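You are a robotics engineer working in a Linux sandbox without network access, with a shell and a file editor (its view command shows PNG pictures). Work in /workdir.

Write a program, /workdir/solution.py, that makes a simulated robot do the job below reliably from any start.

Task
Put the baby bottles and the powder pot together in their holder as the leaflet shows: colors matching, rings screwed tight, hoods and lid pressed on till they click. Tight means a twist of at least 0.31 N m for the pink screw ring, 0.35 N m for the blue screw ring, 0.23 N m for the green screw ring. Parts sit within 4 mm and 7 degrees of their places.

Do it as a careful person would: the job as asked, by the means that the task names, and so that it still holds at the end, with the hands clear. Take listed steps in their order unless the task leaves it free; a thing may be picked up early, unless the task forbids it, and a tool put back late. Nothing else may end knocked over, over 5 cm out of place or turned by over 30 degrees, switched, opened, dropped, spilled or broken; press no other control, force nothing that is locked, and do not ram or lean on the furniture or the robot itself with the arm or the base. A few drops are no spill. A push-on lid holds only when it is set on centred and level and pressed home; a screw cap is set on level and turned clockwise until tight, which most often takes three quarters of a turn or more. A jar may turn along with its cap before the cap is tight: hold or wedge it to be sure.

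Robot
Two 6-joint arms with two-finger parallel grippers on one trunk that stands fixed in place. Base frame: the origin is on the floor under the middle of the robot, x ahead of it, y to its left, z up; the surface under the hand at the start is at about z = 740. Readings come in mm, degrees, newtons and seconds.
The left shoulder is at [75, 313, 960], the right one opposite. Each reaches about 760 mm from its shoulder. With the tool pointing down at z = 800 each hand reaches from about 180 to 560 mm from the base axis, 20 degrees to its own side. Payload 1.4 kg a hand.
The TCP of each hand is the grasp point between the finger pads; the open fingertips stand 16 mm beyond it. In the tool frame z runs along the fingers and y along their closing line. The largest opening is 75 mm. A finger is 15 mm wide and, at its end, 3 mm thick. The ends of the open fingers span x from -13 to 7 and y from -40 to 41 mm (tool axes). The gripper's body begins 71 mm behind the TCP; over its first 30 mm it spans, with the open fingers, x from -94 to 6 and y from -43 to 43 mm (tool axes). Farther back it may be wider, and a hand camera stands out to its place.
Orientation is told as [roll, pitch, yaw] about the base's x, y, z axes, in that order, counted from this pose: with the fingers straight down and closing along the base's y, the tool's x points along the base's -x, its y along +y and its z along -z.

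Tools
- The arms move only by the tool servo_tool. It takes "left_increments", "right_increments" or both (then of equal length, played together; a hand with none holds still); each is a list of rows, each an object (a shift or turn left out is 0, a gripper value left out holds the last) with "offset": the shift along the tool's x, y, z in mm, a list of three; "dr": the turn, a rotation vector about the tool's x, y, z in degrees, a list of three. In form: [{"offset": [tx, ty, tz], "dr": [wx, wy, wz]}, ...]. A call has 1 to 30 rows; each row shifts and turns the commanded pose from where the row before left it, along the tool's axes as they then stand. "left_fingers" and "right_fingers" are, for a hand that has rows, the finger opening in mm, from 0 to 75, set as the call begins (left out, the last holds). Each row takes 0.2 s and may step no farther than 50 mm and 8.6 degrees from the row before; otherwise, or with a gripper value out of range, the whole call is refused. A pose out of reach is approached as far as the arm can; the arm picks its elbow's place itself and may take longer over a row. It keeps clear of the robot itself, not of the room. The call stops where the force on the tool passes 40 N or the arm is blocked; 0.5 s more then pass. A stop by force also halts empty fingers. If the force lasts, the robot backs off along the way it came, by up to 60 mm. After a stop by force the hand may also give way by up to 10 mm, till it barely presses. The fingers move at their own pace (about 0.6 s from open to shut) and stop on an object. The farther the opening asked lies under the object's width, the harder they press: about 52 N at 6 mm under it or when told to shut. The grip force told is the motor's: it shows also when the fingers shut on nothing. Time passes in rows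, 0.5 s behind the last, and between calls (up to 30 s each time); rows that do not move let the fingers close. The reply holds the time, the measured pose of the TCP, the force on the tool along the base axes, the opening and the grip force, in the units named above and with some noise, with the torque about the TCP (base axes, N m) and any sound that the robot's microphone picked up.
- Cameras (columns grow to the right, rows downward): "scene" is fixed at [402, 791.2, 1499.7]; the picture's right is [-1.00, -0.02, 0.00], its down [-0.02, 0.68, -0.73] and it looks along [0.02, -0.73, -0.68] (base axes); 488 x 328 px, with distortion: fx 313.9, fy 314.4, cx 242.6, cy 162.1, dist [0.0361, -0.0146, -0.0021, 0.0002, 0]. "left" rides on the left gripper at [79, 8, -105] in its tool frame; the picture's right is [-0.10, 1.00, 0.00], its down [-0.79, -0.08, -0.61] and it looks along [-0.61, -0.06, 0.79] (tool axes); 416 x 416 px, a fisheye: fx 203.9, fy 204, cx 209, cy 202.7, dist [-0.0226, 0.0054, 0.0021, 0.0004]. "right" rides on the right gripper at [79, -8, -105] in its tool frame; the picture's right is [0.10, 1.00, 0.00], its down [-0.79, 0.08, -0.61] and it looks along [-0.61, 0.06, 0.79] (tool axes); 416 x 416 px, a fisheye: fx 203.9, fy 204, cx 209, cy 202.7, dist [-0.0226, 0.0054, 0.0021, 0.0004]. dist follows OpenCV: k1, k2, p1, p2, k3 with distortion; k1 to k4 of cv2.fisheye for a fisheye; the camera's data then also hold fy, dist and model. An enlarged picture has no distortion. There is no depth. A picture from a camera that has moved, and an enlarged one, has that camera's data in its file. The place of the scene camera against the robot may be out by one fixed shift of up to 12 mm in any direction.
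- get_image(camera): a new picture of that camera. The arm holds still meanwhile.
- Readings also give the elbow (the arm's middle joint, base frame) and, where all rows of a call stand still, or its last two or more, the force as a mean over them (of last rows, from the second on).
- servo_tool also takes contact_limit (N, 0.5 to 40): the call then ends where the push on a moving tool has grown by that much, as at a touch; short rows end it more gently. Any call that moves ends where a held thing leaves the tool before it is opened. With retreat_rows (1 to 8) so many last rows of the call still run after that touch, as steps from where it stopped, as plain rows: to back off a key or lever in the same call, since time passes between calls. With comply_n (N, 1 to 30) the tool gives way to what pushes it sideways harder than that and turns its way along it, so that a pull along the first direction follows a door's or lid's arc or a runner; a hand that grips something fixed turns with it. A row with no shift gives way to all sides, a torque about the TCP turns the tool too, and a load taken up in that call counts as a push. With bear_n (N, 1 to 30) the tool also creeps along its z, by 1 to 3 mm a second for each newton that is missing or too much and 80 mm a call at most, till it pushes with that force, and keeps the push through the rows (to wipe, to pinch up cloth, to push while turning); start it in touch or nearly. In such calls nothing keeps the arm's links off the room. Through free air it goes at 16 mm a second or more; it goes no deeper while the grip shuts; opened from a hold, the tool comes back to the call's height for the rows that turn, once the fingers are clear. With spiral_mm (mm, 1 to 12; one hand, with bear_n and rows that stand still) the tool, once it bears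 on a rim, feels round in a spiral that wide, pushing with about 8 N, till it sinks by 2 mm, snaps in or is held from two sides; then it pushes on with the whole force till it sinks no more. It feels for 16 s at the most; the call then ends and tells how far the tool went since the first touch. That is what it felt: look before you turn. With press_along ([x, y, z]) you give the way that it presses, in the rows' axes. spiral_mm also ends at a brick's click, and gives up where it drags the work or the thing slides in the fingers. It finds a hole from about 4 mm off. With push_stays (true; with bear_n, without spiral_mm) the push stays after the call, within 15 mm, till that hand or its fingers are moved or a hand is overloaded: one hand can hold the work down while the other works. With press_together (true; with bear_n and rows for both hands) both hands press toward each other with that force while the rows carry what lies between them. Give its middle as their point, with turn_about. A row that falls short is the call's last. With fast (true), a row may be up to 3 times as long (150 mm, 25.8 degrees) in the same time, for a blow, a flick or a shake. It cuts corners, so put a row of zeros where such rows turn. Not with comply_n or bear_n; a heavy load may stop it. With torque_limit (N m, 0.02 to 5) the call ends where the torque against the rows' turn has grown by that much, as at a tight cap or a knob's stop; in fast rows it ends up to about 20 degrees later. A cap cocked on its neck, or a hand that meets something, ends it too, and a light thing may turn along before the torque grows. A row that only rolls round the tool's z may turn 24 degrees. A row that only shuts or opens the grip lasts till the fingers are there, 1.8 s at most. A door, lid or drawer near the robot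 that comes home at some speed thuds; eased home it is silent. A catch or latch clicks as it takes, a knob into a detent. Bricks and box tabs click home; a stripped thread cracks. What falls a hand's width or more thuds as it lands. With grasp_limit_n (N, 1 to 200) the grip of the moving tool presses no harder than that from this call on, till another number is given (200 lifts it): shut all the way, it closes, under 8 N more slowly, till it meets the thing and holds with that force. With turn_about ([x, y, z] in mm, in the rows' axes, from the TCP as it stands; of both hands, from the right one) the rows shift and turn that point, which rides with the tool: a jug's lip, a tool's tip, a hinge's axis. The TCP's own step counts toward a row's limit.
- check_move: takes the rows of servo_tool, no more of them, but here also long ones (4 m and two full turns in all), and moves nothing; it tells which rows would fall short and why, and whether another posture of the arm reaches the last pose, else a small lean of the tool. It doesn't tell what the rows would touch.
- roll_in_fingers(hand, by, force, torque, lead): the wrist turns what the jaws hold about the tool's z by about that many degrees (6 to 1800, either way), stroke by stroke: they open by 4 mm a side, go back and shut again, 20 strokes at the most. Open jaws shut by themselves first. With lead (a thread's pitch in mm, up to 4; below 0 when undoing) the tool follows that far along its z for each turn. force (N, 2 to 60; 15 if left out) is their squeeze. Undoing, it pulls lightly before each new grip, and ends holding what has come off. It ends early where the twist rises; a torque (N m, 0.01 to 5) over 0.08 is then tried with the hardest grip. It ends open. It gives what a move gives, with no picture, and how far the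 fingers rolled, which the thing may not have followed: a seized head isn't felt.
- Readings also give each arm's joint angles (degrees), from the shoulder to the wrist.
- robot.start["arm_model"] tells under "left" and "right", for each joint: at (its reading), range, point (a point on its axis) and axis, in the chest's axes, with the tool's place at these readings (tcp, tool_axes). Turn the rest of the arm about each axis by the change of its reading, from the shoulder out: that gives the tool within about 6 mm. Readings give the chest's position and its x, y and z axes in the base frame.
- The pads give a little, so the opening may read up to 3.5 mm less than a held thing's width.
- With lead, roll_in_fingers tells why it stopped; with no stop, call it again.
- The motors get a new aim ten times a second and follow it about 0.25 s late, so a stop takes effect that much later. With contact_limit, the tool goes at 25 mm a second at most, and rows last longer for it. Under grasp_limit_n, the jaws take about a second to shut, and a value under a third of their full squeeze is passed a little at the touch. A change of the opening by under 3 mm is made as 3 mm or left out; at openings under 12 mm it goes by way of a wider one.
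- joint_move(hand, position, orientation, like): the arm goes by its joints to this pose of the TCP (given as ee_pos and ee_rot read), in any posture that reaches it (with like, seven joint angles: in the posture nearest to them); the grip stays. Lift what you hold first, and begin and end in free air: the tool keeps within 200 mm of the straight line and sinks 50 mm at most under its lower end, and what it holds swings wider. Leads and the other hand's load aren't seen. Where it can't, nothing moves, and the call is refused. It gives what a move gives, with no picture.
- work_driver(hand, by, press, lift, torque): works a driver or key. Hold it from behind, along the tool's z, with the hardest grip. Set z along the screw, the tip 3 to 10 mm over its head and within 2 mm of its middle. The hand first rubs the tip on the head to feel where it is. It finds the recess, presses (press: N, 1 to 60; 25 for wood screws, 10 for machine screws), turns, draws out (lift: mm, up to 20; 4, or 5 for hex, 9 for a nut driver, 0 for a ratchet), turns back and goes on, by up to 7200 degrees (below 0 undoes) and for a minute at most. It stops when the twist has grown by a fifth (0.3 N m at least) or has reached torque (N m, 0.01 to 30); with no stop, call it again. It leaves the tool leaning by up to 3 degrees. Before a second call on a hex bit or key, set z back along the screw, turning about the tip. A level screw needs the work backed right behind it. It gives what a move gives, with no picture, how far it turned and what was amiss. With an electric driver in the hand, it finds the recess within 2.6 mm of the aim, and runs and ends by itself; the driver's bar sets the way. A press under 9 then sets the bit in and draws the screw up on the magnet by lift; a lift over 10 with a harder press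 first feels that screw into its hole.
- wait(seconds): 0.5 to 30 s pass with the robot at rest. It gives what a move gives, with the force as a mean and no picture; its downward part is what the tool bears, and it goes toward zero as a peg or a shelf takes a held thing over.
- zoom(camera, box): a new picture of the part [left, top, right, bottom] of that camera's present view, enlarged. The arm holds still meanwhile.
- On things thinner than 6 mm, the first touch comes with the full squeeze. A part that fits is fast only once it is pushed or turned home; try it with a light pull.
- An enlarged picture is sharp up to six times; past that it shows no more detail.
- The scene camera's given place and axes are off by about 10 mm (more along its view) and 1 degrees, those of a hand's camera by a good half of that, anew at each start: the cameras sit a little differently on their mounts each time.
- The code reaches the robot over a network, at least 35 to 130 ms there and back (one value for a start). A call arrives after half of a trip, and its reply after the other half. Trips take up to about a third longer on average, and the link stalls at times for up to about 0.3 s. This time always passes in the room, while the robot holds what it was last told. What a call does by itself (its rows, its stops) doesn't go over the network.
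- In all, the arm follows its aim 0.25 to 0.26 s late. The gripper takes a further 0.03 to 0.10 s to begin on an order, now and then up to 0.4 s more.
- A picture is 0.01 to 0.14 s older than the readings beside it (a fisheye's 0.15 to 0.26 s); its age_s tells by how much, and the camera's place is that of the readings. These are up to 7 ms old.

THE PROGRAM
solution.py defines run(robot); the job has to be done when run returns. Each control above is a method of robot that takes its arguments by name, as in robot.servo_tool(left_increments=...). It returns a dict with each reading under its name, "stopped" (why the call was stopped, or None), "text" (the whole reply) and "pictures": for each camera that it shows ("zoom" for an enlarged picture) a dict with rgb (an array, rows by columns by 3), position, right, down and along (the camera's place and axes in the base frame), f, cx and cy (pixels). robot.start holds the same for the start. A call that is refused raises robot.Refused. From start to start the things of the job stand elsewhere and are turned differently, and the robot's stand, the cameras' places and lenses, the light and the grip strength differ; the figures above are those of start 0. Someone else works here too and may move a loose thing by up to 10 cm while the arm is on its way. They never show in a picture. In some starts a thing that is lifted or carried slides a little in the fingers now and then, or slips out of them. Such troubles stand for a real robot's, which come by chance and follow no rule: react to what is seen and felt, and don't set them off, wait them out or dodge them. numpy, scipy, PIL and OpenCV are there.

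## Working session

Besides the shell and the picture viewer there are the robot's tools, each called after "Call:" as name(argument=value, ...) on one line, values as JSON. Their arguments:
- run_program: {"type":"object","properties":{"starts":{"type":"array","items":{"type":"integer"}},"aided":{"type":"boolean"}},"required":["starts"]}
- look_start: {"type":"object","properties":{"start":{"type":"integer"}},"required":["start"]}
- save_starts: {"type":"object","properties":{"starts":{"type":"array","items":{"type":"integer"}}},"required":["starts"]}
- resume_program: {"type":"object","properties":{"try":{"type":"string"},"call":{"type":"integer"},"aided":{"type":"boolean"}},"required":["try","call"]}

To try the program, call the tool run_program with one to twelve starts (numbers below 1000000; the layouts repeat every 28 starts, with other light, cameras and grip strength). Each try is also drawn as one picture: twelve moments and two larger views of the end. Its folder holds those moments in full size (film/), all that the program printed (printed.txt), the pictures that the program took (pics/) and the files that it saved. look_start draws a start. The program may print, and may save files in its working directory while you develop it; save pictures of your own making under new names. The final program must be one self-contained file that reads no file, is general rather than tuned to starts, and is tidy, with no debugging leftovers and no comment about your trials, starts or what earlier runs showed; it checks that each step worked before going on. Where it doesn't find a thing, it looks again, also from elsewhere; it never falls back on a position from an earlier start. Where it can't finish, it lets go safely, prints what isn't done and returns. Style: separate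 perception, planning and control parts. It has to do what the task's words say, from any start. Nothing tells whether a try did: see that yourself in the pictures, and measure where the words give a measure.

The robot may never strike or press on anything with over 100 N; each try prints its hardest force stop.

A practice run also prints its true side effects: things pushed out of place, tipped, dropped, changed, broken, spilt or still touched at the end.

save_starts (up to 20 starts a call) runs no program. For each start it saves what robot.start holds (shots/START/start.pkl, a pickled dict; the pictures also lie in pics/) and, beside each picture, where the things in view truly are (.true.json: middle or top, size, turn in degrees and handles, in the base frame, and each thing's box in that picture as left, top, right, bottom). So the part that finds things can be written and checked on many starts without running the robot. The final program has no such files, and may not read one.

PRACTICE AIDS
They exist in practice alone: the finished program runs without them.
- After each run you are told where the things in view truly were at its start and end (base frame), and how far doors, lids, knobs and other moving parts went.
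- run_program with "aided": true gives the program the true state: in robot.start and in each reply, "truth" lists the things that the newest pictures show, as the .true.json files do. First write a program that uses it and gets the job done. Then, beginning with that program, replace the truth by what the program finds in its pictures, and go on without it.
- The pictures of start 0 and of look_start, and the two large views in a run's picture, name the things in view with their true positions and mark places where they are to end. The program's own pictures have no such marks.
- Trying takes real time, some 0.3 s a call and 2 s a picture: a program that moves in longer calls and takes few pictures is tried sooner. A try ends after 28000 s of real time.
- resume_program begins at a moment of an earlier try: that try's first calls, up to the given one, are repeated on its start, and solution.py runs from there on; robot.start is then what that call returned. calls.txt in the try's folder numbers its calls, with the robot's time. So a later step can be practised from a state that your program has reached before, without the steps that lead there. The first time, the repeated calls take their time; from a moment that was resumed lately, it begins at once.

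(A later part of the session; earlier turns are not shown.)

```bash
cd /workdir; sed -n 1,350p src/j_job.py
```

```text
# =============================================================================
# The job
# =============================================================================

# Where a hand looks from in a survey: its bearing and reach from the arm's base, its height, lean and roll.
SURVEY = ((0, 260, 1000, 8, 0), (20, 250, 1000, 8, 70), (35, 300, 1015, 14, 0), (22, 470, 1025, 24, -70),
          (15, 470, 1025, 24, 80), (0, 460, 1025, 20, 0), (-15, 470, 1025, 24, -80), (-22, 470, 1025, 24, 70),
          (-35, 300, 1015, 14, 0), (-20, 250, 1000, 8, -70))
FINGER_REGION = [95, 115, 325, 345]
TIGHT = {"pink": 0.31, "blue": 0.35, "green": 0.23}
RING_PUSH = 18.0   # a ring binds unless it is pushed onto its bottle
THREAD = 860.0   # how far a ring is turned to be sure that it is down
SQUEEZE = 19.0   # how far it is then turned against the steadied bottle, with the teat's rim giving way
PUSH_ON = ("hood", "lid")
BARE = ("well", "bottle", "pot")   # tops that are best located together with their well
ATTEMPTS = 5
MOST_STEPS = 110
SETBACKS = (Mishap, ArithmeticError, LookupError, ValueError)   # a fit or a plan may also break down on its data


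def survey_joints(hand, bearing, reach, height, lean, roll):
    position = flat(arm_base(hand)) + reach * direction(bearing) + height * Z
    return inverse_kinematics(hand, pose(position, tool_rotation(bearing, lean) @ about(2, roll)))


def parking_pose(hand):
    return pose([230.0, 470.0 * SIDE[hand], 1000.0], tool_rotation(35.0 * SIDE[hand], 0.0))


def attempt(action, *arguments):
    try:
        action(*arguments)
    except SETBACKS as setback:
        print(f"{action.__name__.replace('_', ' ')}: {setback}")


class Job:
    """Takes the leaflet's steps one by one, and looks at or feels the outcome of each.

    fast holds the feeders that are tight and the hoods and lid that have clicked. unsure is set when things
    may lie elsewhere than is known; doubted are parts that may no longer be on their stacks.
    """

    def __init__(self, robot):
        self.body = Body(robot)
        self.arms = self.body.arms
        self.parts, self.doubted, self.fast = [], [], set()
        self.planner = self.hold = None
        self.failures, self.hops = Counter(), Counter()
        self.surveys, self.unsure, self.holder_set = 0, False, False

    @property
    def missing(self):
        return lacking(self.parts, self.planner.stacks if self.planner else STACKS)

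    # ----- Looking -----

    def fit_cameras(self):
        """Finds how the cameras sit on the hands, from pictures of the fingers."""
        self.body.move({hand: [survey_joints(hand, *SURVEY[0])] for hand in SIDE})
        shots = {hand: [] for hand in SIDE}
        for opening in (WIDEST, 24.0):
            self.body.play(dict.fromkeys(SIDE, 3 * [pose()]), left_fingers=opening, right_fingers=opening)
            for hand, arm in self.arms.items():
                shots[hand].append((arm.enlarged(FINGER_REGION), arm.opening))
        for hand, arm in self.arms.items():
            arm.model.mount = fit_mount(arm.model.mount, shots[hand])

    def survey(self):
        """Wide pictures of the whole table, from other places each time."""
        pictures, swing, way = [], 5.0 * (self.surveys % 3 - 3 * (self.surveys % 3 == 2)), (-1) ** self.surveys
        self.surveys += 1
        for bearing, reach, height, lean, roll in SURVEY:
            routes = {hand: [survey_joints(hand, bearing + swing, reach, height, lean, way * roll)] for hand in SIDE}
            if self.body.move(routes, left_fingers=4, right_fingers=4) not in (None, FELL_SHORT):
                raise Mishap("an arm was stopped while looking round")
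            pictures += [arm.picture() for arm in self.arms.values()]
        return pictures

    def take_stock(self):
        pictures = [Picture(self.body.reply["pictures"][hand], arm) for hand, arm in self.arms.items()]
        self.fit_cameras()
        for picture in pictures:
            picture.locate()
        while self.missing and self.surveys < 2 or not self.parts and self.surveys < 4:
            pictures += self.survey()
            found = take_stock(pictures)
            self.parts[:] = found if any(part.kind == "well" for part in found) else []
        if not self.parts:
            raise Mishap("the holder was not found")
        for part in self.parts:
            part.pose = grounded(part)
        models = {hand: arm.model for hand, arm in self.arms.items()}
        self.planner = Planner(models, Room(pictures, self.parts), self.parts)

    def look_round(self):
        """Looks over the whole table again for parts that have moved or fallen."""
        for arm in self.arms.values():
            self.park(arm)
        pictures = self.survey()
        for picture in pictures:
            review(picture, self.parts, [])
        unseen = [part for part in self.parts if (part.loose or part in self.doubted)
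                  and len(cross_check(pictures, [part], self.planner.others(part))) < 2]
        self.parts[:] = [part for part in self.parts if not (part.loose and part in unseen)]
        known = [part for part in self.parts if part not in unseen]
        for part in seek(pictures, lacking(known, self.planner.stacks), known, True):
            if any(length(flat(p.centre - part.centre)) < 20 for p in unseen if not p.loose):
                continue
            if (part.kind, part.colour) not in self.missing:
                self.parts.remove([p for p in unseen if p.name == part.name and p in self.parts][0])
            self.parts.append(part.at(grounded(part)))
        self.unsure, self.doubted = False, []

    def glance(self, arm):
        """Follows what has moved within the hand's view; tells how far the holder has."""
        carried = self.carried()
        before = np.array([well.foot for well in self.planner.wells])
        review(arm.picture(), self.parts, carried)
        moved = length(np.array([well.foot for well in self.planner.wells]) - before).max()
        self.holder_set &= moved < 30
        return moved

    def carried(self):
        """The parts in the hand, with their poses brought up to date."""
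        if self.hold is None:
            return []
        load = self.planner.moving_with(self.hold.part)
        shift_all(load, self.arms[self.hold.hand].tool @ self.hold.inside @ inverse(self.hold.part.pose))
        return load

    def look_at(self, arm, part, guess):
        """The part as it is seen from close by."""
        sighting = fit_loose(arm.close_up([guess], 16), guess, self.planner.others(part))
        if sighting.score < 0.35:
            self.unsure = True
            raise Mishap("it is not where it was seen before")
        return sighting.part

    def look_at_held(self, arm):
        hold = self.hold
        self.carried()
        found, score = fit_held(arm.close_up([hold.part], 12), hold.part, self.planner.others(hold.part))
        if score > 0.3:
            hold.inside = inverse(arm.tool) @ found.pose

    def look_at_stack(self, arm, stack):
        """Where a stack's foot would be under its top, as that is seen from close by; None if it is not seen."""
        self.carried()
        bare = stack[-1].kind in BARE
        shown = stack if bare else stack[1:]
        picture, others = arm.close_up(shown, 12), self.planner.others(*shown)
        fit = fit_parts(picture, shown, 10.0, (10, 10, 2.0), 0.0 if bare else (1.5, 1.5, 0), others)
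        top = shown[-1].at(fit.motion @ shown[-1].pose)
        there = fit.quality > 0.25 and (bare or overlap(picture, top, others) > 0.3)
        return stack[0].foot + top.centre - shown[-1].centre if there else None

    def look_at_seat(self, arm, well, seat):
        """The seat's place as it is seen from just over it, in one picture with the held part."""
        hold, stack = self.hold, self.planner.stack(well)
        self.carried()
        offset = seat - hold.part.seated(well).foot - hold.handling.early * Z
        stack = stack if stack[-1].kind in BARE else stack[1:]
        shown = [part.at(shifted(part.pose, offset)) for part in stack]
        picture = arm.close_up([hold.part, *shown], 8, seat[2] - 55)
        others = self.planner.others(*stack, hold.part)
        found, score = fit_held(picture, hold.part, others + shown)
        if score > 0.5:
            hold.inside = inverse(arm.tool) @ found.pose
        for search, spread, least in ((7.0, 4, 0.45), (20.0, 12, 0.52)):
            fit = fit_parts(picture, shown, search, (spread, spread, 2.0), 0.0, others + self.carried())
            shift = apply(fit.motion, seat) - seat
            if fit.quality > least and length(flat(shift)) < search and abs(shift[2]) < 5:
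                return seat + shift
        return seat

    def doubt(self, stack):
        self.unsure, self.doubted = True, stack[1:]
        return Mishap(f"the {stack[-1].name} is not where it was seen before")

    # ----- Moving -----

    def park(self, arm):
        if length((arm.tool - parking_pose(arm.hand))[:3, 3]) > 25:
            self.follow(arm, parking_pose(arm.hand), arm.opening)

    def travel(self, arm, tool, opening=None):
        """Takes the tool through the air to a pose, with the other arm out of the way."""
        for other in self.arms.values():
            if other is not arm:
                self.park(other)
        self.follow(arm, tool, opening)

    def follow(self, arm, tool, opening):
        hold = self.hold if self.hold and self.hold.hand == arm.hand else None
        obstacles = self.planner.others(*self.carried()) if hold else self.parts
        level = hold and hold.part.kind != "vent" and min(hold.part.axis[2], (tool @ hold.inside)[2, 2]) > 0.9
        upright = hold.inside[:3, 2] if level else None
        goal = arm.model.nearest(tool)
        if joint_room(goal) < -2:
            raise Mishap("it is out of reach")
        route = self.planner.route(arm.hand, arm.q, goal, max(opening or 0, arm.opening), obstacles,
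                                   hold.skin if hold else np.zeros((0, 3)), upright)
        fingers = {} if hold else {arm.hand + "_fingers": float(np.clip(opening, 0, WIDEST))}
        self.check(arm, arm.move(route, 30.0 if hold else 42.0, **fingers))

    def check(self, arm, stopped=None):
        """Makes sure that a move has met nothing and that the hand still holds what it held."""
        if self.hold and self.hold.hand == arm.hand and not arm.holds(self.hold.handling):
            self.carried()
            self.hold.part.pose = self.hold.origin
            self.hold, self.unsure = None, True
            raise Mishap("it slipped out of the fingers")
        if stopped:
            self.unsure = True
            raise Mishap(f"the {arm.hand} arm was stopped")

    def rise(self, arm, height, **options):
        """Takes the tool straight up or down, as far as the arm reaches."""
        tools = shifted(arm.tool, np.linspace(0, height, 6)[:, None] * Z)
        reached = np.flatnonzero(joint_room(arm.model.nearest(tools)) > -1)
        if len(reached) and reached[-1]:
            stopped = arm.line(tools[reached[-1]], **options)
            self.check(arm, None if options else stopped)
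            if height > 0:
                arm.adapt(2.5)

    def descend(self, arm, tool, height):
        """Lowers the open hand to a pose, with a halt at which the arm's droop is felt."""
        self.check(arm, arm.line(shifted(tool, 0.7 * height * Z), shifted(tool, 14 * Z), speed=14.0, rest=2))
        self.settle(arm, tool, (2.5, 2.8, 3.2, 4.0, 5.5))

    def settle(self, arm, tool, tolerances):
        """Brings the hand to rest at a pose that is near, with one try for each tolerance."""
        for within in tolerances:
            arm.adapt()
            self.check(arm, arm.line(tool, speed=7.0, rest=2 if arm.q[2] > 36 else 8))   # a straight elbow creeps
            if abs(arm.tool[2, 3] - tool[2, 3]) < within and arm.q[2] > 46:
                arm.centre(np.zeros(3), tool[:3, 3], 1.8)
            if np.abs(arm.tool - tool)[:3, 3].max() < within:
                return
        raise Mishap("the hand does not get to it")

    def release(self, arm, height):
        opening = self.hold.handling.opening
        self.hold = None
        arm.open(opening)
        self.rise(arm, height)

    # ----- Taking and setting down -----

    def take(self, arm, carry):
        """Grips a part and lifts it. Tells False, with nothing touched, if things have moved since the plan."""
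        part, handling, height = carry.part, carry.handling, approach_height(carry.part)
        planned = part.frame @ carry.grasp
        self.travel(arm, shifted(planned, height * Z), handling.opening)
        self.glance(arm)
        if length((part.frame @ carry.grasp - planned)[:3, 3]) > 30:
            return False
        seen = self.look_at(arm, part, part)
        if not misread(arm.q, seen, part):
            shift_all(self.planner.moving_with(part), grounded(seen) @ inverse(part.pose))
        if not self.planner.still_fits(carry):
            return False
        self.descend(arm, seen.frame @ carry.grasp, height)
        if arm.q[2] < 36:   # a stretched arm is best guided by sight
            seen = self.look_at(arm, part, seen)
            if np.abs(arm.tool - seen.frame @ carry.grasp)[:3, 3].max() > 2.2:
                self.settle(arm, seen.frame @ carry.grasp, np.linspace(2.2, 3.2, 8))
        tool = seen.frame @ carry.grasp
        place = self.rest_on_rim(arm, seen.frame, 11.0) if handling is HANDLING["teat"] else seen.frame
        if not arm.grip(handling):
            self.rise(arm, height)
            raise Mishap("the fingers did not get hold of it")
        inside = inverse(arm.tool) @ place
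        inside = shifted(inside, -(inverse(arm.tool) @ tool)[1, 3] * Y)
        self.hold, part.well = Hold(arm.hand, part, handling, inside, inside, part.pose), None
        self.rise(arm, height)
        return True

    @staticmethod
    def rest_on_rim(arm, place, depth):
        """Slides the fingers loosely down a teat till their tips bear on its rim; tells the teat's pose then."""
        arm.open(SHAPES["teat"].soft + 1)
        arm.bear_down(depth)
        tips = apply(arm.tool, np.array(box([-7.5, 7.5], [0], [FINGERTIP])))
        return shifted(place, (tips[:, 2].min() - TEAT_RIM - place[2, 3]) * Z)

    def lay_down(self, arm, end):
        """Puts what the hand holds on the table."""
        hold = self.hold
        self.check(arm, arm.line(shifted(end, 25 * Z), shifted(end, 2.5 * Z), speed=12.0))
        if hold.handling.force > 24:
            arm.push(hold.foot, 5)
        rest = hold.part.at(arm.tool @ hold.inside)
        rest.pose = shifted(rest.frame, (TABLE - rest.at(rest.frame).skin[:, 2].min()) * Z)
        shift_all(self.carried(), rest.pose @ inverse(hold.part.pose))
        self.release(arm, approach_height(rest))

    def relay(self, arm, goal):
        """Brings what the hand holds to a resting place."""
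        for look in (True, False):
            end = self.planner.stance(self.hold, goal, arm.tool)
            if end is None:
                raise Mishap("there is no room to put it down")
            if look:
                self.travel(arm, shifted(end, 45 * Z))
                self.glance(arm)
                if goal.kind != "well":
                    self.look_at_held(arm)
        self.travel(arm, shifted(end, 40 * Z))
        self.lay_down(arm, end)

    def seat_stance(self, arm, well):
        end = self.planner.stance(self.hold, self.hold.part.seated(well), arm.tool)
        if end is None:
            raise Mishap("its place can't be reached")
        return end

    def sight_seat(self, arm, well):
        """Looks at the held part and at its stack; tells the tool's pose at the seat."""
        hold, stack, tried = self.hold, self.planner.stack(well), []
        for _ in range(4):
            hover = shifted(self.seat_stance(arm, well), hold.handling.lift * Z)
            tried.append(self.planner.viewpoint(hold, hover, stack[-1], tried))
            self.travel(arm, tried[-1])
            if self.glance(arm) > 25:
                continue
            self.look_at_held(arm)
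            if hold.part.kind == "teat" and abs(hold.foot[0]) > 7.5:
                raise Mishap("it sits at the edge of the fingers")
            foot = self.look_at_stack(arm, stack)
            if foot is not None:
                return shifted(self.seat_stance(arm, well), foot - well.foot)
        raise self.doubt(stack)

    def close_in(self, arm, well, end):
        """Brings the held part from high over its seat to just over it, by sight; tells the seat's place."""
        hold, handling = self.hold, self.hold.handling
        seat = apply(end, hold.foot)
        self.travel(arm, shifted(end, handling.lift * Z))
        seat = np.r_[self.look_at_seat(arm, well, seat)[:2], seat[2]]
        for _ in range(3):
            over = shifted(end, seat - apply(end, hold.foot))
            tools = [shifted(over, height * Z) for height in (arm.tool[2, 3] - over[2, 3], handling.gate)]
            self.check(arm, arm.line(*tools, speed=10.0, rest=2))
            arm.adapt(0.8)
            before, seat = seat, self.look_at_seat(arm, well, seat)
```

```bash
cd /workdir; sed -n 350,680p src/j_job.py
```

```text
            before, seat = seat, self.look_at_seat(arm, well, seat)
            if length(flat(seat - before)) < 4.5:
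                break
        return seat

    def lower_on(self, arm, well, end, aside):
        """Lowers the held part onto its seat, or that far aside of it; tells the seat's place and if it is down."""
        hold, kind = self.hold, self.hold.part.kind
        seat = self.close_in(arm, well, end)
        point = apply(hold.inside, hold.part.shape.centre * (kind == "vent"))
        aside = aside * unit(flat(arm.tool[:3, 0]))
        arm.centre(point, seat + aside, 0.7)
        if kind == "teat":
            seat = self.look_at_seat(arm, well, seat)
            arm.centre(point, seat + aside, 0.7)
            if length(flat(seat + aside - apply(arm.tool, hold.foot))) > 2.6:   # it would be tipped off the knob
                return seat, False
        self.check(arm, arm.line(shifted(arm.tool, (seat - apply(arm.tool, hold.foot))[2] * Z), speed=6.0, rest=1))
        if kind == "teat":
            return seat, self.slide_on(arm, seat)
        if kind == "vent":
            self.look_at_held(arm)
        else:
            self.check(arm, arm.push(hold.foot, 5))
            if not self.is_down(arm, seat):
                arm.feel_round()
                self.check(arm)
        return seat, self.is_down(arm, seat)

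    def is_down(self, arm, seat):
        there = arm.tool @ self.hold.inside
        return there[2, 3] - seat[2] < self.hold.handling.leeway and angle_between(there[:3, 2], Z) < 12

    def slide_on(self, arm, seat):
        """Pushes a teat down by its rim, as it fits the vent's knob only while it is round.

        Tells if it is on the knob; it sits low then, and can't be squeezed flat. If not, the fingers have it again.
        """
        hold, place = self.hold, arm.tool @ self.hold.inside
        place = self.rest_on_rim(arm, place, place[2, 3] - seat[2] + hold.handling.early + 3)
        arm.shut(hold.handling)
        self.check(arm)
        hold.inside = inverse(arm.tool) @ place
        return place[2, 3] < seat[2] - 2.5 or arm.opening > hold.handling.width + 1.2

    def clicked(self, heard):
        """Whether there has been a click since that many sounds were heard."""
        return any("snap" in sound or "click" in sound for sound in self.body.sounds[heard:])

    def press(self, arm, point, heard):
        """Presses down ever harder at a point in tool axes, till there is a click; tells if there was one."""
        first = apply(arm.tool, point)
        for force in (11, 17, 22, 27, 32):
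            strayed = length((apply(arm.tool, point) - first) * [1.0, 1.0, 0.5]) > 8
            if self.clicked(heard) or strayed or arm.push(point, force):
                break
        arm.relax()
        return self.clicked(heard)

    def seat(self, arm, well):
        """Sets what the hand holds in its place, and presses it home if it is a hood or the lid."""
        part, lift, heard = self.hold.part, self.hold.handling.lift, len(self.body.sounds)
        for aside in (0.0, 0.0, 2.0, -2.0):
            seat, down = self.lower_on(arm, well, self.sight_seat(arm, well), aside)
            if down or part.kind in PUSH_ON and self.clicked(heard):
                break
            self.rise(arm, lift)
        else:
            raise Mishap("it does not go into its place")
        if part.kind in PUSH_ON and self.press(arm, self.hold.foot, heard):
            self.fast.add(part)
        part.pose, part.well = part.seated(well).pose, well
        self.release(arm, max(lift, 50.0))
        if part.kind not in PUSH_ON or part not in self.fast:
            self.inspect(arm, part, seat - HANDLING[part.kind].early * (part.kind != "ring") * Z)

    def inspect(self, arm, part, seat):
        """Makes sure that a part sits on its seat; one that does not counts as loose again."""
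        expected = part.at(pose(seat))
        found, score = fit_seated(arm.close_up([expected], 16), expected, self.planner.others(part))
        miss = (found.centre - expected.centre) / (2.0 if part.kind == "vent" else 1.0)
        askew = angle_between(found.axis, Z) > (16 if part.kind == "vent" else 8)
        high = miss[2] > HANDLING[part.kind].leeway + 2 and part.kind not in ("ring", "teat")
        if score > 0.35 and length(flat(miss)) < 10 and not high and not askew:
            return
        self.hops[part] += 1
        part.pose, part.well = shifted(found.pose, flat(part.foot - seat)), None
        self.unsure |= score < 0.35
        raise Mishap("it does not sit right")

    def carry(self, carry):
        arm = self.arms[carry.hand]
        if not self.take(arm, carry):
            self.failures[carry.part.name] += 0.4
        elif carry.goal.well:
            self.seat(arm, carry.goal.well)
        else:
            self.hops[carry.part] += 1
            self.relay(arm, carry.goal)
            self.holder_set |= carry.part.kind == "well"

    # ----- Screwing and pressing -----

    def screw(self, arm, stroke):
        """One stroke: grips the ring and turns it under a push."""
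        handling = HANDLING["ring"]
        if not arm.grip(handling):
            raise Mishap("the fingers did not get hold of it")
        self.check(arm, arm.push(handling.depth * Z, RING_PUSH))
        self.check(arm, arm.move(arm.model.joints(stroke[1:]), 47.0, pushing=True))
        arm.open(handling.opening)

    def screw_down(self, ring):
        """Turns a ring till the bottle turns along in its well; from then on the stack is one feeder."""
        hand, stroke = self.planner.somehow(self.planner.stroke, ring)
        arm, handling, stack = self.arms[hand], HANDLING["ring"], self.planner.stack(ring.well)
        self.travel(arm, shifted(stroke[0], handling.lift * Z), handling.opening)
        if self.glance(arm) > 20:
            return
        seen, score = fit_tilted(arm.close_up([ring], 12), ring.at(shifted(ring.pose, 4 * Z)),
                                 self.planner.others(ring), 10.0, (10, 10, 3), 0.0)
        if score < 0.35:
            raise self.doubt(stack)
        stroke = shifted(self.planner.stroke(ring, [hand])[1], flat(seen.foot - ring.foot))
        self.travel(arm, shifted(stroke[0], handling.lift * Z), handling.opening)
        self.descend(arm, stroke[0], handling.lift)
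        for count in range(int(np.ceil(THREAD / (10 * len(stroke) - 10)))):
            if count:
                self.check(arm, arm.move(arm.model.joints(stroke[::-1]), 47.0))
            self.screw(arm, stroke)
        self.rise(arm, handling.lift)
        self.parts[:] = self.planner.others(*stack[1:]) + [Part("feeder", ring.colour, pose()).seated(ring.well)]
        self.planner.stacks[ring.colour] = ("feeder", "hood")

    def steady(self, helper, grip):
        """The second hand looks at the feeder that the first one holds, and grips its body."""
        feeder, = self.carried()
        self.check(helper, helper.line(grip @ pose(-60 * Z), speed=20.0))
        seen, score = fit_tilted(helper.close_up([feeder], 12), feeder, self.planner.others(feeder), 14.0, 8, 2.0)
        if score < 0.3:
            raise Mishap("the second hand does not see it")
        grip = shifted(grip, apply(seen.pose, STEADYING.height * Z) - apply(grip, STEADYING.depth * Z))
        self.check(helper, helper.line(grip @ pose(-40 * Z), grip, speed=10.0))
        helper.centre(np.zeros(3), grip[:3, 3], 1.8)
        if not helper.grip(STEADYING):
            raise Mishap("the second hand did not get hold of it")

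    def twist(self, arm, helper):
        """Turns the ring of a steadied feeder well past the torque asked for; tells if it got there.

        The joints' friction adds to the torque read at the ring and takes from that read at the bottle.
        """
        feeder, = self.carried()
        axis, centre, tight = feeder.axis, feeder.centre, TIGHT[feeder.colour]
        efforts = {own.hand: (apply(inverse(own.tool), centre), way * RING_PUSH * axis, way * (2 * tight + 0.1) * axis)
                   for own, way in ((arm, -1), (helper, 1))}
        firsts, turns, idle, most = (arm.tool, helper.tool), np.zeros(2), 0.0, 0.0
        self.check(arm, self.body.exert(efforts))
        for _ in range(int(TWIST / 4)):
            step = np.clip(idle + SQUEEZE + 2 - np.ptp(turns), 3, 6)
            goal = turned(firsts[0], turn(-min(turns[0] + step, TWIST) * axis), centre)
            self.check(arm, arm.line(goal, speed=12.0, rest=2, pushing=True))
            turns = np.array([turn_vector(first[:3, :3] @ own.tool[:3, :3].T) @ axis
                              for own, first in zip((arm, helper), firsts)])
            felt = np.subtract(arm.reading("ft_torque"), helper.reading("ft_torque")) @ axis / 2
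            most = max(most, felt)
            idle = np.ptp(turns) if most < 0.2 else idle
            if np.ptp(turns) - idle > SQUEEZE + 7 * (most < 1.5 * tight + 0.1) or felt > 1.1:
                break
        return most > 1.35 * tight + 0.08

    def tighten(self, feeder):
        """Lifts a feeder out of its well, tightens its ring between both hands and puts it back."""
        well, carry = feeder.well, self.planner.somehow(self.planner.lifting, feeder)
        arm, helper = self.arms[carry.hand], self.arms[OTHER[carry.hand]]
        if carry.part is not feeder:
            return self.carry(carry)
        if not self.take(arm, carry):
            raise Mishap("it has moved")
        self.look_at_held(arm)
        tool, grip = self.planner.meeting(self.hold)
        self.travel(arm, tool)
        self.look_at_held(arm)
        self.follow(helper, grip @ pose(-STAND_OFF * Z), WIDEST)
        try:
            self.steady(helper, grip)
            if self.twist(arm, helper):
                self.fast.add(feeder)
        finally:
            self.body.exert({arm.hand: IDLE, helper.hand: IDLE})
            helper.open(WIDEST)
            helper.line(helper.tool @ pose(-45 * Z), grip @ pose(-STAND_OFF * Z), speed=20.0)
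        self.seat(arm, well)
        if feeder not in self.fast:
            raise Mishap("it does not get tight")

    def press_home(self, part):
        """Presses on the top of a hood or lid that has not clicked yet; if that fails, it is to be set on anew."""
        hand, tool = self.planner.touch(part)
        arm, heard = self.arms[hand], len(self.body.sounds)
        self.travel(arm, shifted(tool, 40 * Z), 0.0)
        if self.glance(arm) > 20:
            return
        seat = self.look_at_stack(arm, [part.well, part])
        if seat is None:
            raise self.doubt([part.well, part])
        tool = shifted(self.planner.touch(part)[1], flat(seat - part.well.foot))
        self.check(arm, arm.line(tool, speed=10.0))
        clicked = self.press(arm, FINGERTIP * Z, heard)
        self.rise(arm, 40.0)
        if not clicked:
            part.well = None
            raise Mishap("it does not click")
        self.fast.add(part)

    # ----- The steps in their order -----

    def done(self, part):
        return not part.loose and (part in self.fast or part.kind not in PUSH_ON + ("ring", "feeder"))

    def next_part(self):
        """The first part in the leaflet's order that is not done and whose stack is ready for it."""
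        ready = []
        for part in self.parts:
            if self.done(part) or self.failures[part.name] >= ATTEMPTS * (2 if part.kind in ("vent", "teat") else 1):
                continue
            well = part.well or self.planner.well_for(part)
            below = [p for p in self.planner.stack(well)[1:] if p is not part and self.done(p)]
            if len(below) == self.planner.stacks[well.colour].index(part.kind):
                ready.append(part)
        return min(ready, default=None,
                   key=lambda p: (STEPS.index(p.kind), p.loose, -self.hops[p], strain(p.centre).min()))

    def prepare(self):
        """The carry that has to come before the holder is filled, if there is one."""
        if any(part.well for part in self.parts) or self.failures["holder"] >= ATTEMPTS:
            self.planner.site = self.planner.wells
            return None
        carry = None if self.holder_set else self.planner.somehow(self.planner.holder_carry)
        if carry is None:
            self.holder_set, self.planner.site = True, self.planner.wells
        return carry or self.planner.somehow(self.planner.rescue)

    def step(self):
        """Takes the next step; tells False when there is none left."""
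        name, carry, self.planner.grace = "holder", None, 0.0
        for arm in self.arms.values():
            arm.command = None
        try:
            if self.unsure:
                self.look_round()
            carry = self.prepare()
            if carry is None:
                part = self.next_part()
                if part is None:
                    self.unsure = bool(self.missing) and self.surveys < 6
                    return self.unsure
                name = part.name
                if not part.loose:
                    {"ring": self.screw_down, "feeder": self.tighten}.get(part.kind, self.press_home)(part)
                    return True
                carry = self.planner.somehow(self.planner.next_carry, part, self.hops[part])
            self.carry(carry)
        except SETBACKS as setback:
            print(f"{name}: {setback}")
            self.failures[name] += 1
            self.planner.failed += [carry] if carry else []
            self.let_go()
        return True

    def put_away(self, arm):
        end = self.planner.refuge(self.hold, arm.tool)
        if end is None:
            raise Mishap("there is no room to put it down")
        self.travel(arm, shifted(end, 40 * Z))
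        self.lay_down(arm, end)

    def put_aside(self, arm):
        """Takes what the hand holds, as it hangs there, over a free place and lowers it."""
        self.carried()
        for ways in itertools.islice(self.planner.resting_places(self.hold.part), 40):
            tool = shifted(arm.tool, flat(ways[0].centre - self.hold.part.centre)) if ways else None
            if ways and joint_room(arm.model.joints(tool)) > 5:
                self.travel(arm, tool)
                break
        self.put_down_here(arm)

    def put_down_here(self, arm):
        """Lowers what the hand holds till it touches something."""
        self.rise(arm, TABLE - min(part.skin[:, 2].min() for part in self.carried()), contact_limit=8)
        self.unsure = True
        self.release(arm, 60.0)

    def withdraw(self, arm):
        self.hold = None
        if arm.tool[2, 3] < TABLE + 190:
            if arm.reading("grasp_force") > 2:
                arm.open(min(arm.opening + 14, WIDEST))
            self.rise(arm, 55.0)

    def let_go(self):
        """Puts down whatever a hand holds and takes the hands clear of the parts."""
        for remedy in (self.put_away, self.put_aside, self.put_down_here):
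            if self.hold:
                attempt(remedy, self.arms[self.hold.hand])
        for arm in self.arms.values():
            attempt(self.withdraw, arm)

    def assemble(self):
        self.take_stock()
        for _ in range(MOST_STEPS):
            if not self.step():
                break
        for arm in self.arms.values():
            attempt(self.park, arm)

    def report(self):
        undone = [f"{colour} {kind} (not found)" for kind, colour in self.missing]
        undone += [part.name for part in self.parts if not self.done(part)]
        print("Not done: " + ", ".join(undone) if undone else "All parts are in their places, tight and clicked.")


def run(robot):
    job = Job(robot)
    attempt(job.assemble)
    job.report()
```

```bash
cd /workdir/dev; cat lib.py; cat p1.py; cat p7.py; cat p8.py; cat m1.py
```

```text
import glob,pickle,sys,json,time,os
for f in sorted(glob.glob('/workdir/src/[a-y]_*.py')): exec(compile(open(f).read(),f,'exec'))
np.set_printoptions(precision=2,suppress=True,linewidth=200)
from mont import mont
from PIL import Image
campose=camera_pose
def truth_parts(T):
    out=[]
    for t in T:
        n=t['name']; p=np.array(t['centre']); col=n.split()[0]; p0=np.array([p[0],p[1],t['foot_top_z'][0]])
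        if 'holder' in n:
            for i,c in enumerate(WELL_ORDER): out.append(('well',c,pose(p0+direction(t['yaw'])*(i-1.5)*WELL_PITCH+PLATE*Z)))
        elif 'baby' in n: out.append(('bottle',col,pose(p0)))
        elif 'ring' in n: out.append(('ring',col,pose(p0)))
        elif 'hood' in n: out.append(('hood',col,pose(p0)))
        elif 'teat' in n: out.append(('teat','amber',pose(p0)))
        elif 'lid' in n: out.append(('lid','yellow',pose(p0)))
        elif 'pot' in n: out.append(('pot','cream',pose(p0)))
    return out
def draw(pic,parts,k=2,img=None,others=(),txt=None):
    im=cv2.resize(np.clip(pic.rgb,0,255).astype(np.uint8),None,fx=k,fy=k,interpolation=cv2.INTER_CUBIC) if img is None else img
    for i,part in enumerate(parts):
        if not pic.sees(part.centre,-40): continue
        e=outline(pic,part,[p for p in others if p is not part])
        for p,c in zip(e.pixels,e.coloured):
            x,y=(p+.5)*k-.5; cv2.circle(im,(int(round(x*8)),int(round(y*8))),5,(255,0,0) if c else (0,255,255),-1,cv2.LINE_AA,3)
        if len(e.pixels) and txt: cv2.putText(im,txt[i],tuple((e.pixels.min(0)*k).astype(int)),0,0.4,(255,255,0))
    return im
def things(s):
    seen={}
    for c in ('scene','left','right'):
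        for t in json.load(open(f'/workdir/shots/{s%28}/pics/000_{c}.true.json'))['things']:
            seen[(t['name'],tuple(t['centre']))]=t
    return list(seen.values())
class FakeArm: pass
def load_survey(s,run=None,cal=False):
    run=run or [r for r in ('011','023','024') if glob.glob(f'/workdir/runs/{r}_start{s}/log.pkl')][0]
    L=pickle.load(open(f'/workdir/runs/{run}_start{s}/log.pkl','rb')); pics=[]; arms={}
    for h in SIDE:
        l=[x for x in L if x['h']==h]; st=l[0]
        nominal=inverse(forward(h,st['q']))@camera_pose(st['pic'])
        old=pickle.load(open(f'/workdir/dev/stock{s}.pkl','rb'))[0][h]
        a=FakeArm(); a.model=ArmModel(h,old[1]); a.nominal=nominal
        if cal: a.model.errors=old[0].copy()
        arms[h]=a
        for x in l:
            if x['tag']=='survey' or x['tag']=='start':
                a.q,a.slack,a.opening=x['q'],x['slack'],x['w']; pics.append(Picture(x['pic'],a))
    for a in arms.values(): a.model.tint=wood_tint([p for p in pics if p.model is a.model])
    return arms,pics
def truth_list(s):
    out=[(k,c,apply(p,SHAPES[k].centre)) for k,c,p in truth_parts(things(s))]
    for t in things(s):
        if 'vent' in t['name']: out.append(('vent','teal',np.array(t['centre'],float)))
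    return out
def old_parts(s): return [Part(*p) for p in pickle.load(open(f'/workdir/dev/stock{s}.pkl','rb'))[1]]
def gauge(parts,s):
    """similarity-free offset field: returns function truth->model"""
    A=[];B=[]
    for p in parts:
        for k,c,x in truth_list(s):
            if (k,c)==(p.kind,p.colour) and k in('ring','hood','well','bottle','pot') and length(x-p.centre)<40: A.append(x[:2]);B.append(p.centre[:2])
    A,B=np.array(A),np.array(B); a,b=A.mean(0),B.mean(0); u,_,v=np.linalg.svd((B-b).T@(A-a)); R=np.eye(3); R[:2,:2]=u@v
    return pose(np.r_[b,0]-R@np.r_[a,0],R)
def looks(run):
    f=open((glob.glob(f"/workdir/runs/{run}/looks.pkl")+glob.glob(f"/workdir/runs/{run}*/looks.pkl"))[0],'rb'); out=[]
    while True:
        try: out.append(pickle.load(f))
        except EOFError: return out
def mk_model(d):
    m=ArmModel.__new__(ArmModel); m.__dict__.update(d); return m
def mk_parts(L):
    P=[Part(*p[:3]) for p in L]
    for p,l in zip(P,L): p.well=None if l[3] is None else P[l[3]]
    return P
def revive(x):
    a=FakeArm(); a.model=mk_model(x['model']); a.q,a.slack,a.opening=x['q'],x['slack'],x['w']
    d=dict(x['data']); d['rgb']=cv2.imdecode(d['rgb'],1); return Picture(d,a),mk_parts(x['parts'])
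def state(run,call):
    folder=glob.glob(f'/workdir/runs/{run}*')[0]; st=pickle.load(open(f'{folder}/state_{call}.pkl','rb'))
    room=Room.__new__(Room); room.__dict__=pickle.load(open(f'{folder}/room.pkl','rb'))
    pl=Planner({h:mk_model(a['model']) for h,a in st['arms'].items()},room,mk_parts(st['parts'])); pl.front=st['front']
    return pl,st
from lib import *
# true camera pose of each wide picture from the parts that still lie at their start places
out=[]
for run in sys.argv[1:]:
    s=int(run.split('start')[1]); L=looks(run); first=[x for x in L if x['parts']][0]; P0=mk_parts(first['parts'])
    final={}
    for x in L: final[x['hand']]=x['model']
    T=truth_list(s); true={}
    for i,p in enumerate(P0):
        c=[x for k,col,x in T if (k,col)==(p.kind,p.colour) and length(x-p.centre)<35]
        if c and p.kind in('ring','hood','bottle','pot','lid','well'): true[i]=c[0]
    for x in L:
        x['model']=final[x['hand']]; x['parts']=x['parts'] or first['parts']
        if x['data'].get('model')!='fisheye' and 'fish' not in str(x['data'].get('model')): continue
        pic,P=revive(x); S=[]
        for i,t in true.items():
            p=P0[i]; now=[o for o in P if o.name==p.name and length(o.centre-p.centre)<14]
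            if not now or length(p.centre-pic.eye)>620 or not pic.sees(p.centre): continue
            g=judge(pic,p,9.0,[o for o in P if length(o.centre-p.centre)>40],1.5)
            if g.score>0.6: S.append((apply(g.seen,SHAPES[p.kind].centre),t))
        if len(S)>=2: out.append(dict(run=run,n=x['n'],hand=x['hand'],q=x['q'],slack=x['slack'],model=x['model'],seen=np.array([a for a,b in S]),true=np.array([b for a,b in S])))
    print(run,len(out),flush=True)
pickle.dump(out,open(os.environ.get('OUT','p1.pkl'),'wb'))
from lib import *
np.set_printoptions(precision=1, suppress=True, linewidth=220)
D=sum([pickle.load(open(f,'rb')) for f in ('p1a.pkl','p1b.pkl','p1c.pkl','p6.pkl')],[])
def resid(cam,d):
    e=apply(inverse(cam),d['true']); r=length(d['seen'])[:,None]
    return np.r_[((unit(e)-unit(d['seen']))*r/(0.6+0.0015*r)).ravel(),((length(e)[:,None]/r-1)/0.025).ravel()]
S=ArmModel.SPREAD.copy(); S[3:6]=5; S[12:15]=25; S[8]=0.04
def soft(r,c=2.5): return np.sign(r)*c*np.sqrt(np.log1p((r/c)**2))
out=[]
for run in dict.fromkeys(d['run'] for d in D if 'kind' not in d):
  for h in SIDE:
    al=[d for d in D if d['run']==run and d['hand']==h]; own=[d for d in al if d['q'][2]>58]
    m=mk_model(own[0]['model']); Q=np.array([d['q'] for d in own]); SL=np.array([d['slack'] for d in own])
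    def f(x):
        m.errors=m.USUAL+S*x; C=m.tool(Q,SL)@m.mount
        return np.r_[soft(np.concatenate([resid(c,d) for c,d in zip(C,own)])),x]
    r=least_squares(f,np.zeros(24),ftol=1e-4); f(r.x); e=m.errors.copy()
    print(run[4:],int(run.split('start')[1])%28,h[0],e[:6],e[6:12].round(2).tolist()[1:5],'base',e[12:15],e[15:17],e[18:21],e[21:],'rms %.2f'%(np.sqrt(np.mean(r.fun[:-24]**2))),flush=True)
    for d in al:
        if d['q'][2]>58 or ('kind' not in d and len(d['seen'])<3): continue
        cam=m.tool(d['q'],d['slack'])@m.mount
        x=least_squares(lambda x: resid(shifted(cam,x),d),np.zeros(3)).x
        out.append((run,h,d['n'],'kind' in d,d['q'],e,x))
pickle.dump(out,open('p7.pkl','wb'))
from lib import *
np.set_printoptions(precision=1, suppress=True, linewidth=220)
out=pickle.load(open('p7.pkl','rb')); rows=[]
for run,h,n,close,q,e,x in out:
    d=e[12:15]; R=about(2,-SIDE[h]*q[0]); dq=np.linalg.solve(jacobian(h,q),np.r_[d,0,0,0])
    if abs(d[0])>8 : rows.append((np.abs(dq).max(),run[4:],h[0],n,close,q[2],q[3],d@R,x@R,dq[2]))
rows.sort(key=lambda r:r[0]); last={}
for r in rows:
    k=(r[1],r[2],round(r[5]/4),r[4])
    if k in last or r[0]<3.5: continue
    last[k]=1; print('%.1f'%r[0],r[1][5:],r[2],'C' if r[4] else 'w','q3 %.0f q4 %.0f'%r[5:7],'d',r[7],'res',r[8],'dq3 %.1f'%r[9])
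from lib import *
np.set_printoptions(precision=1, suppress=True, linewidth=200)
for run in sys.argv[1:]:
    f=open(f'/workdir/runs/{run}/looks.pkl','rb'); M={}
    while True:
        try: x=pickle.load(f)
        except EOFError: break
        M[x['hand']]=x['model']
        if x['n']>30 and len(M)==2: break
    for h,m in M.items():
        e=m['errors']; print(run,h[0],e[:6],e[6:12].round(2).tolist(),e[12:15],e[15:18],e[18:21],e[21:],'mount',m['mount'][:3,3])
```

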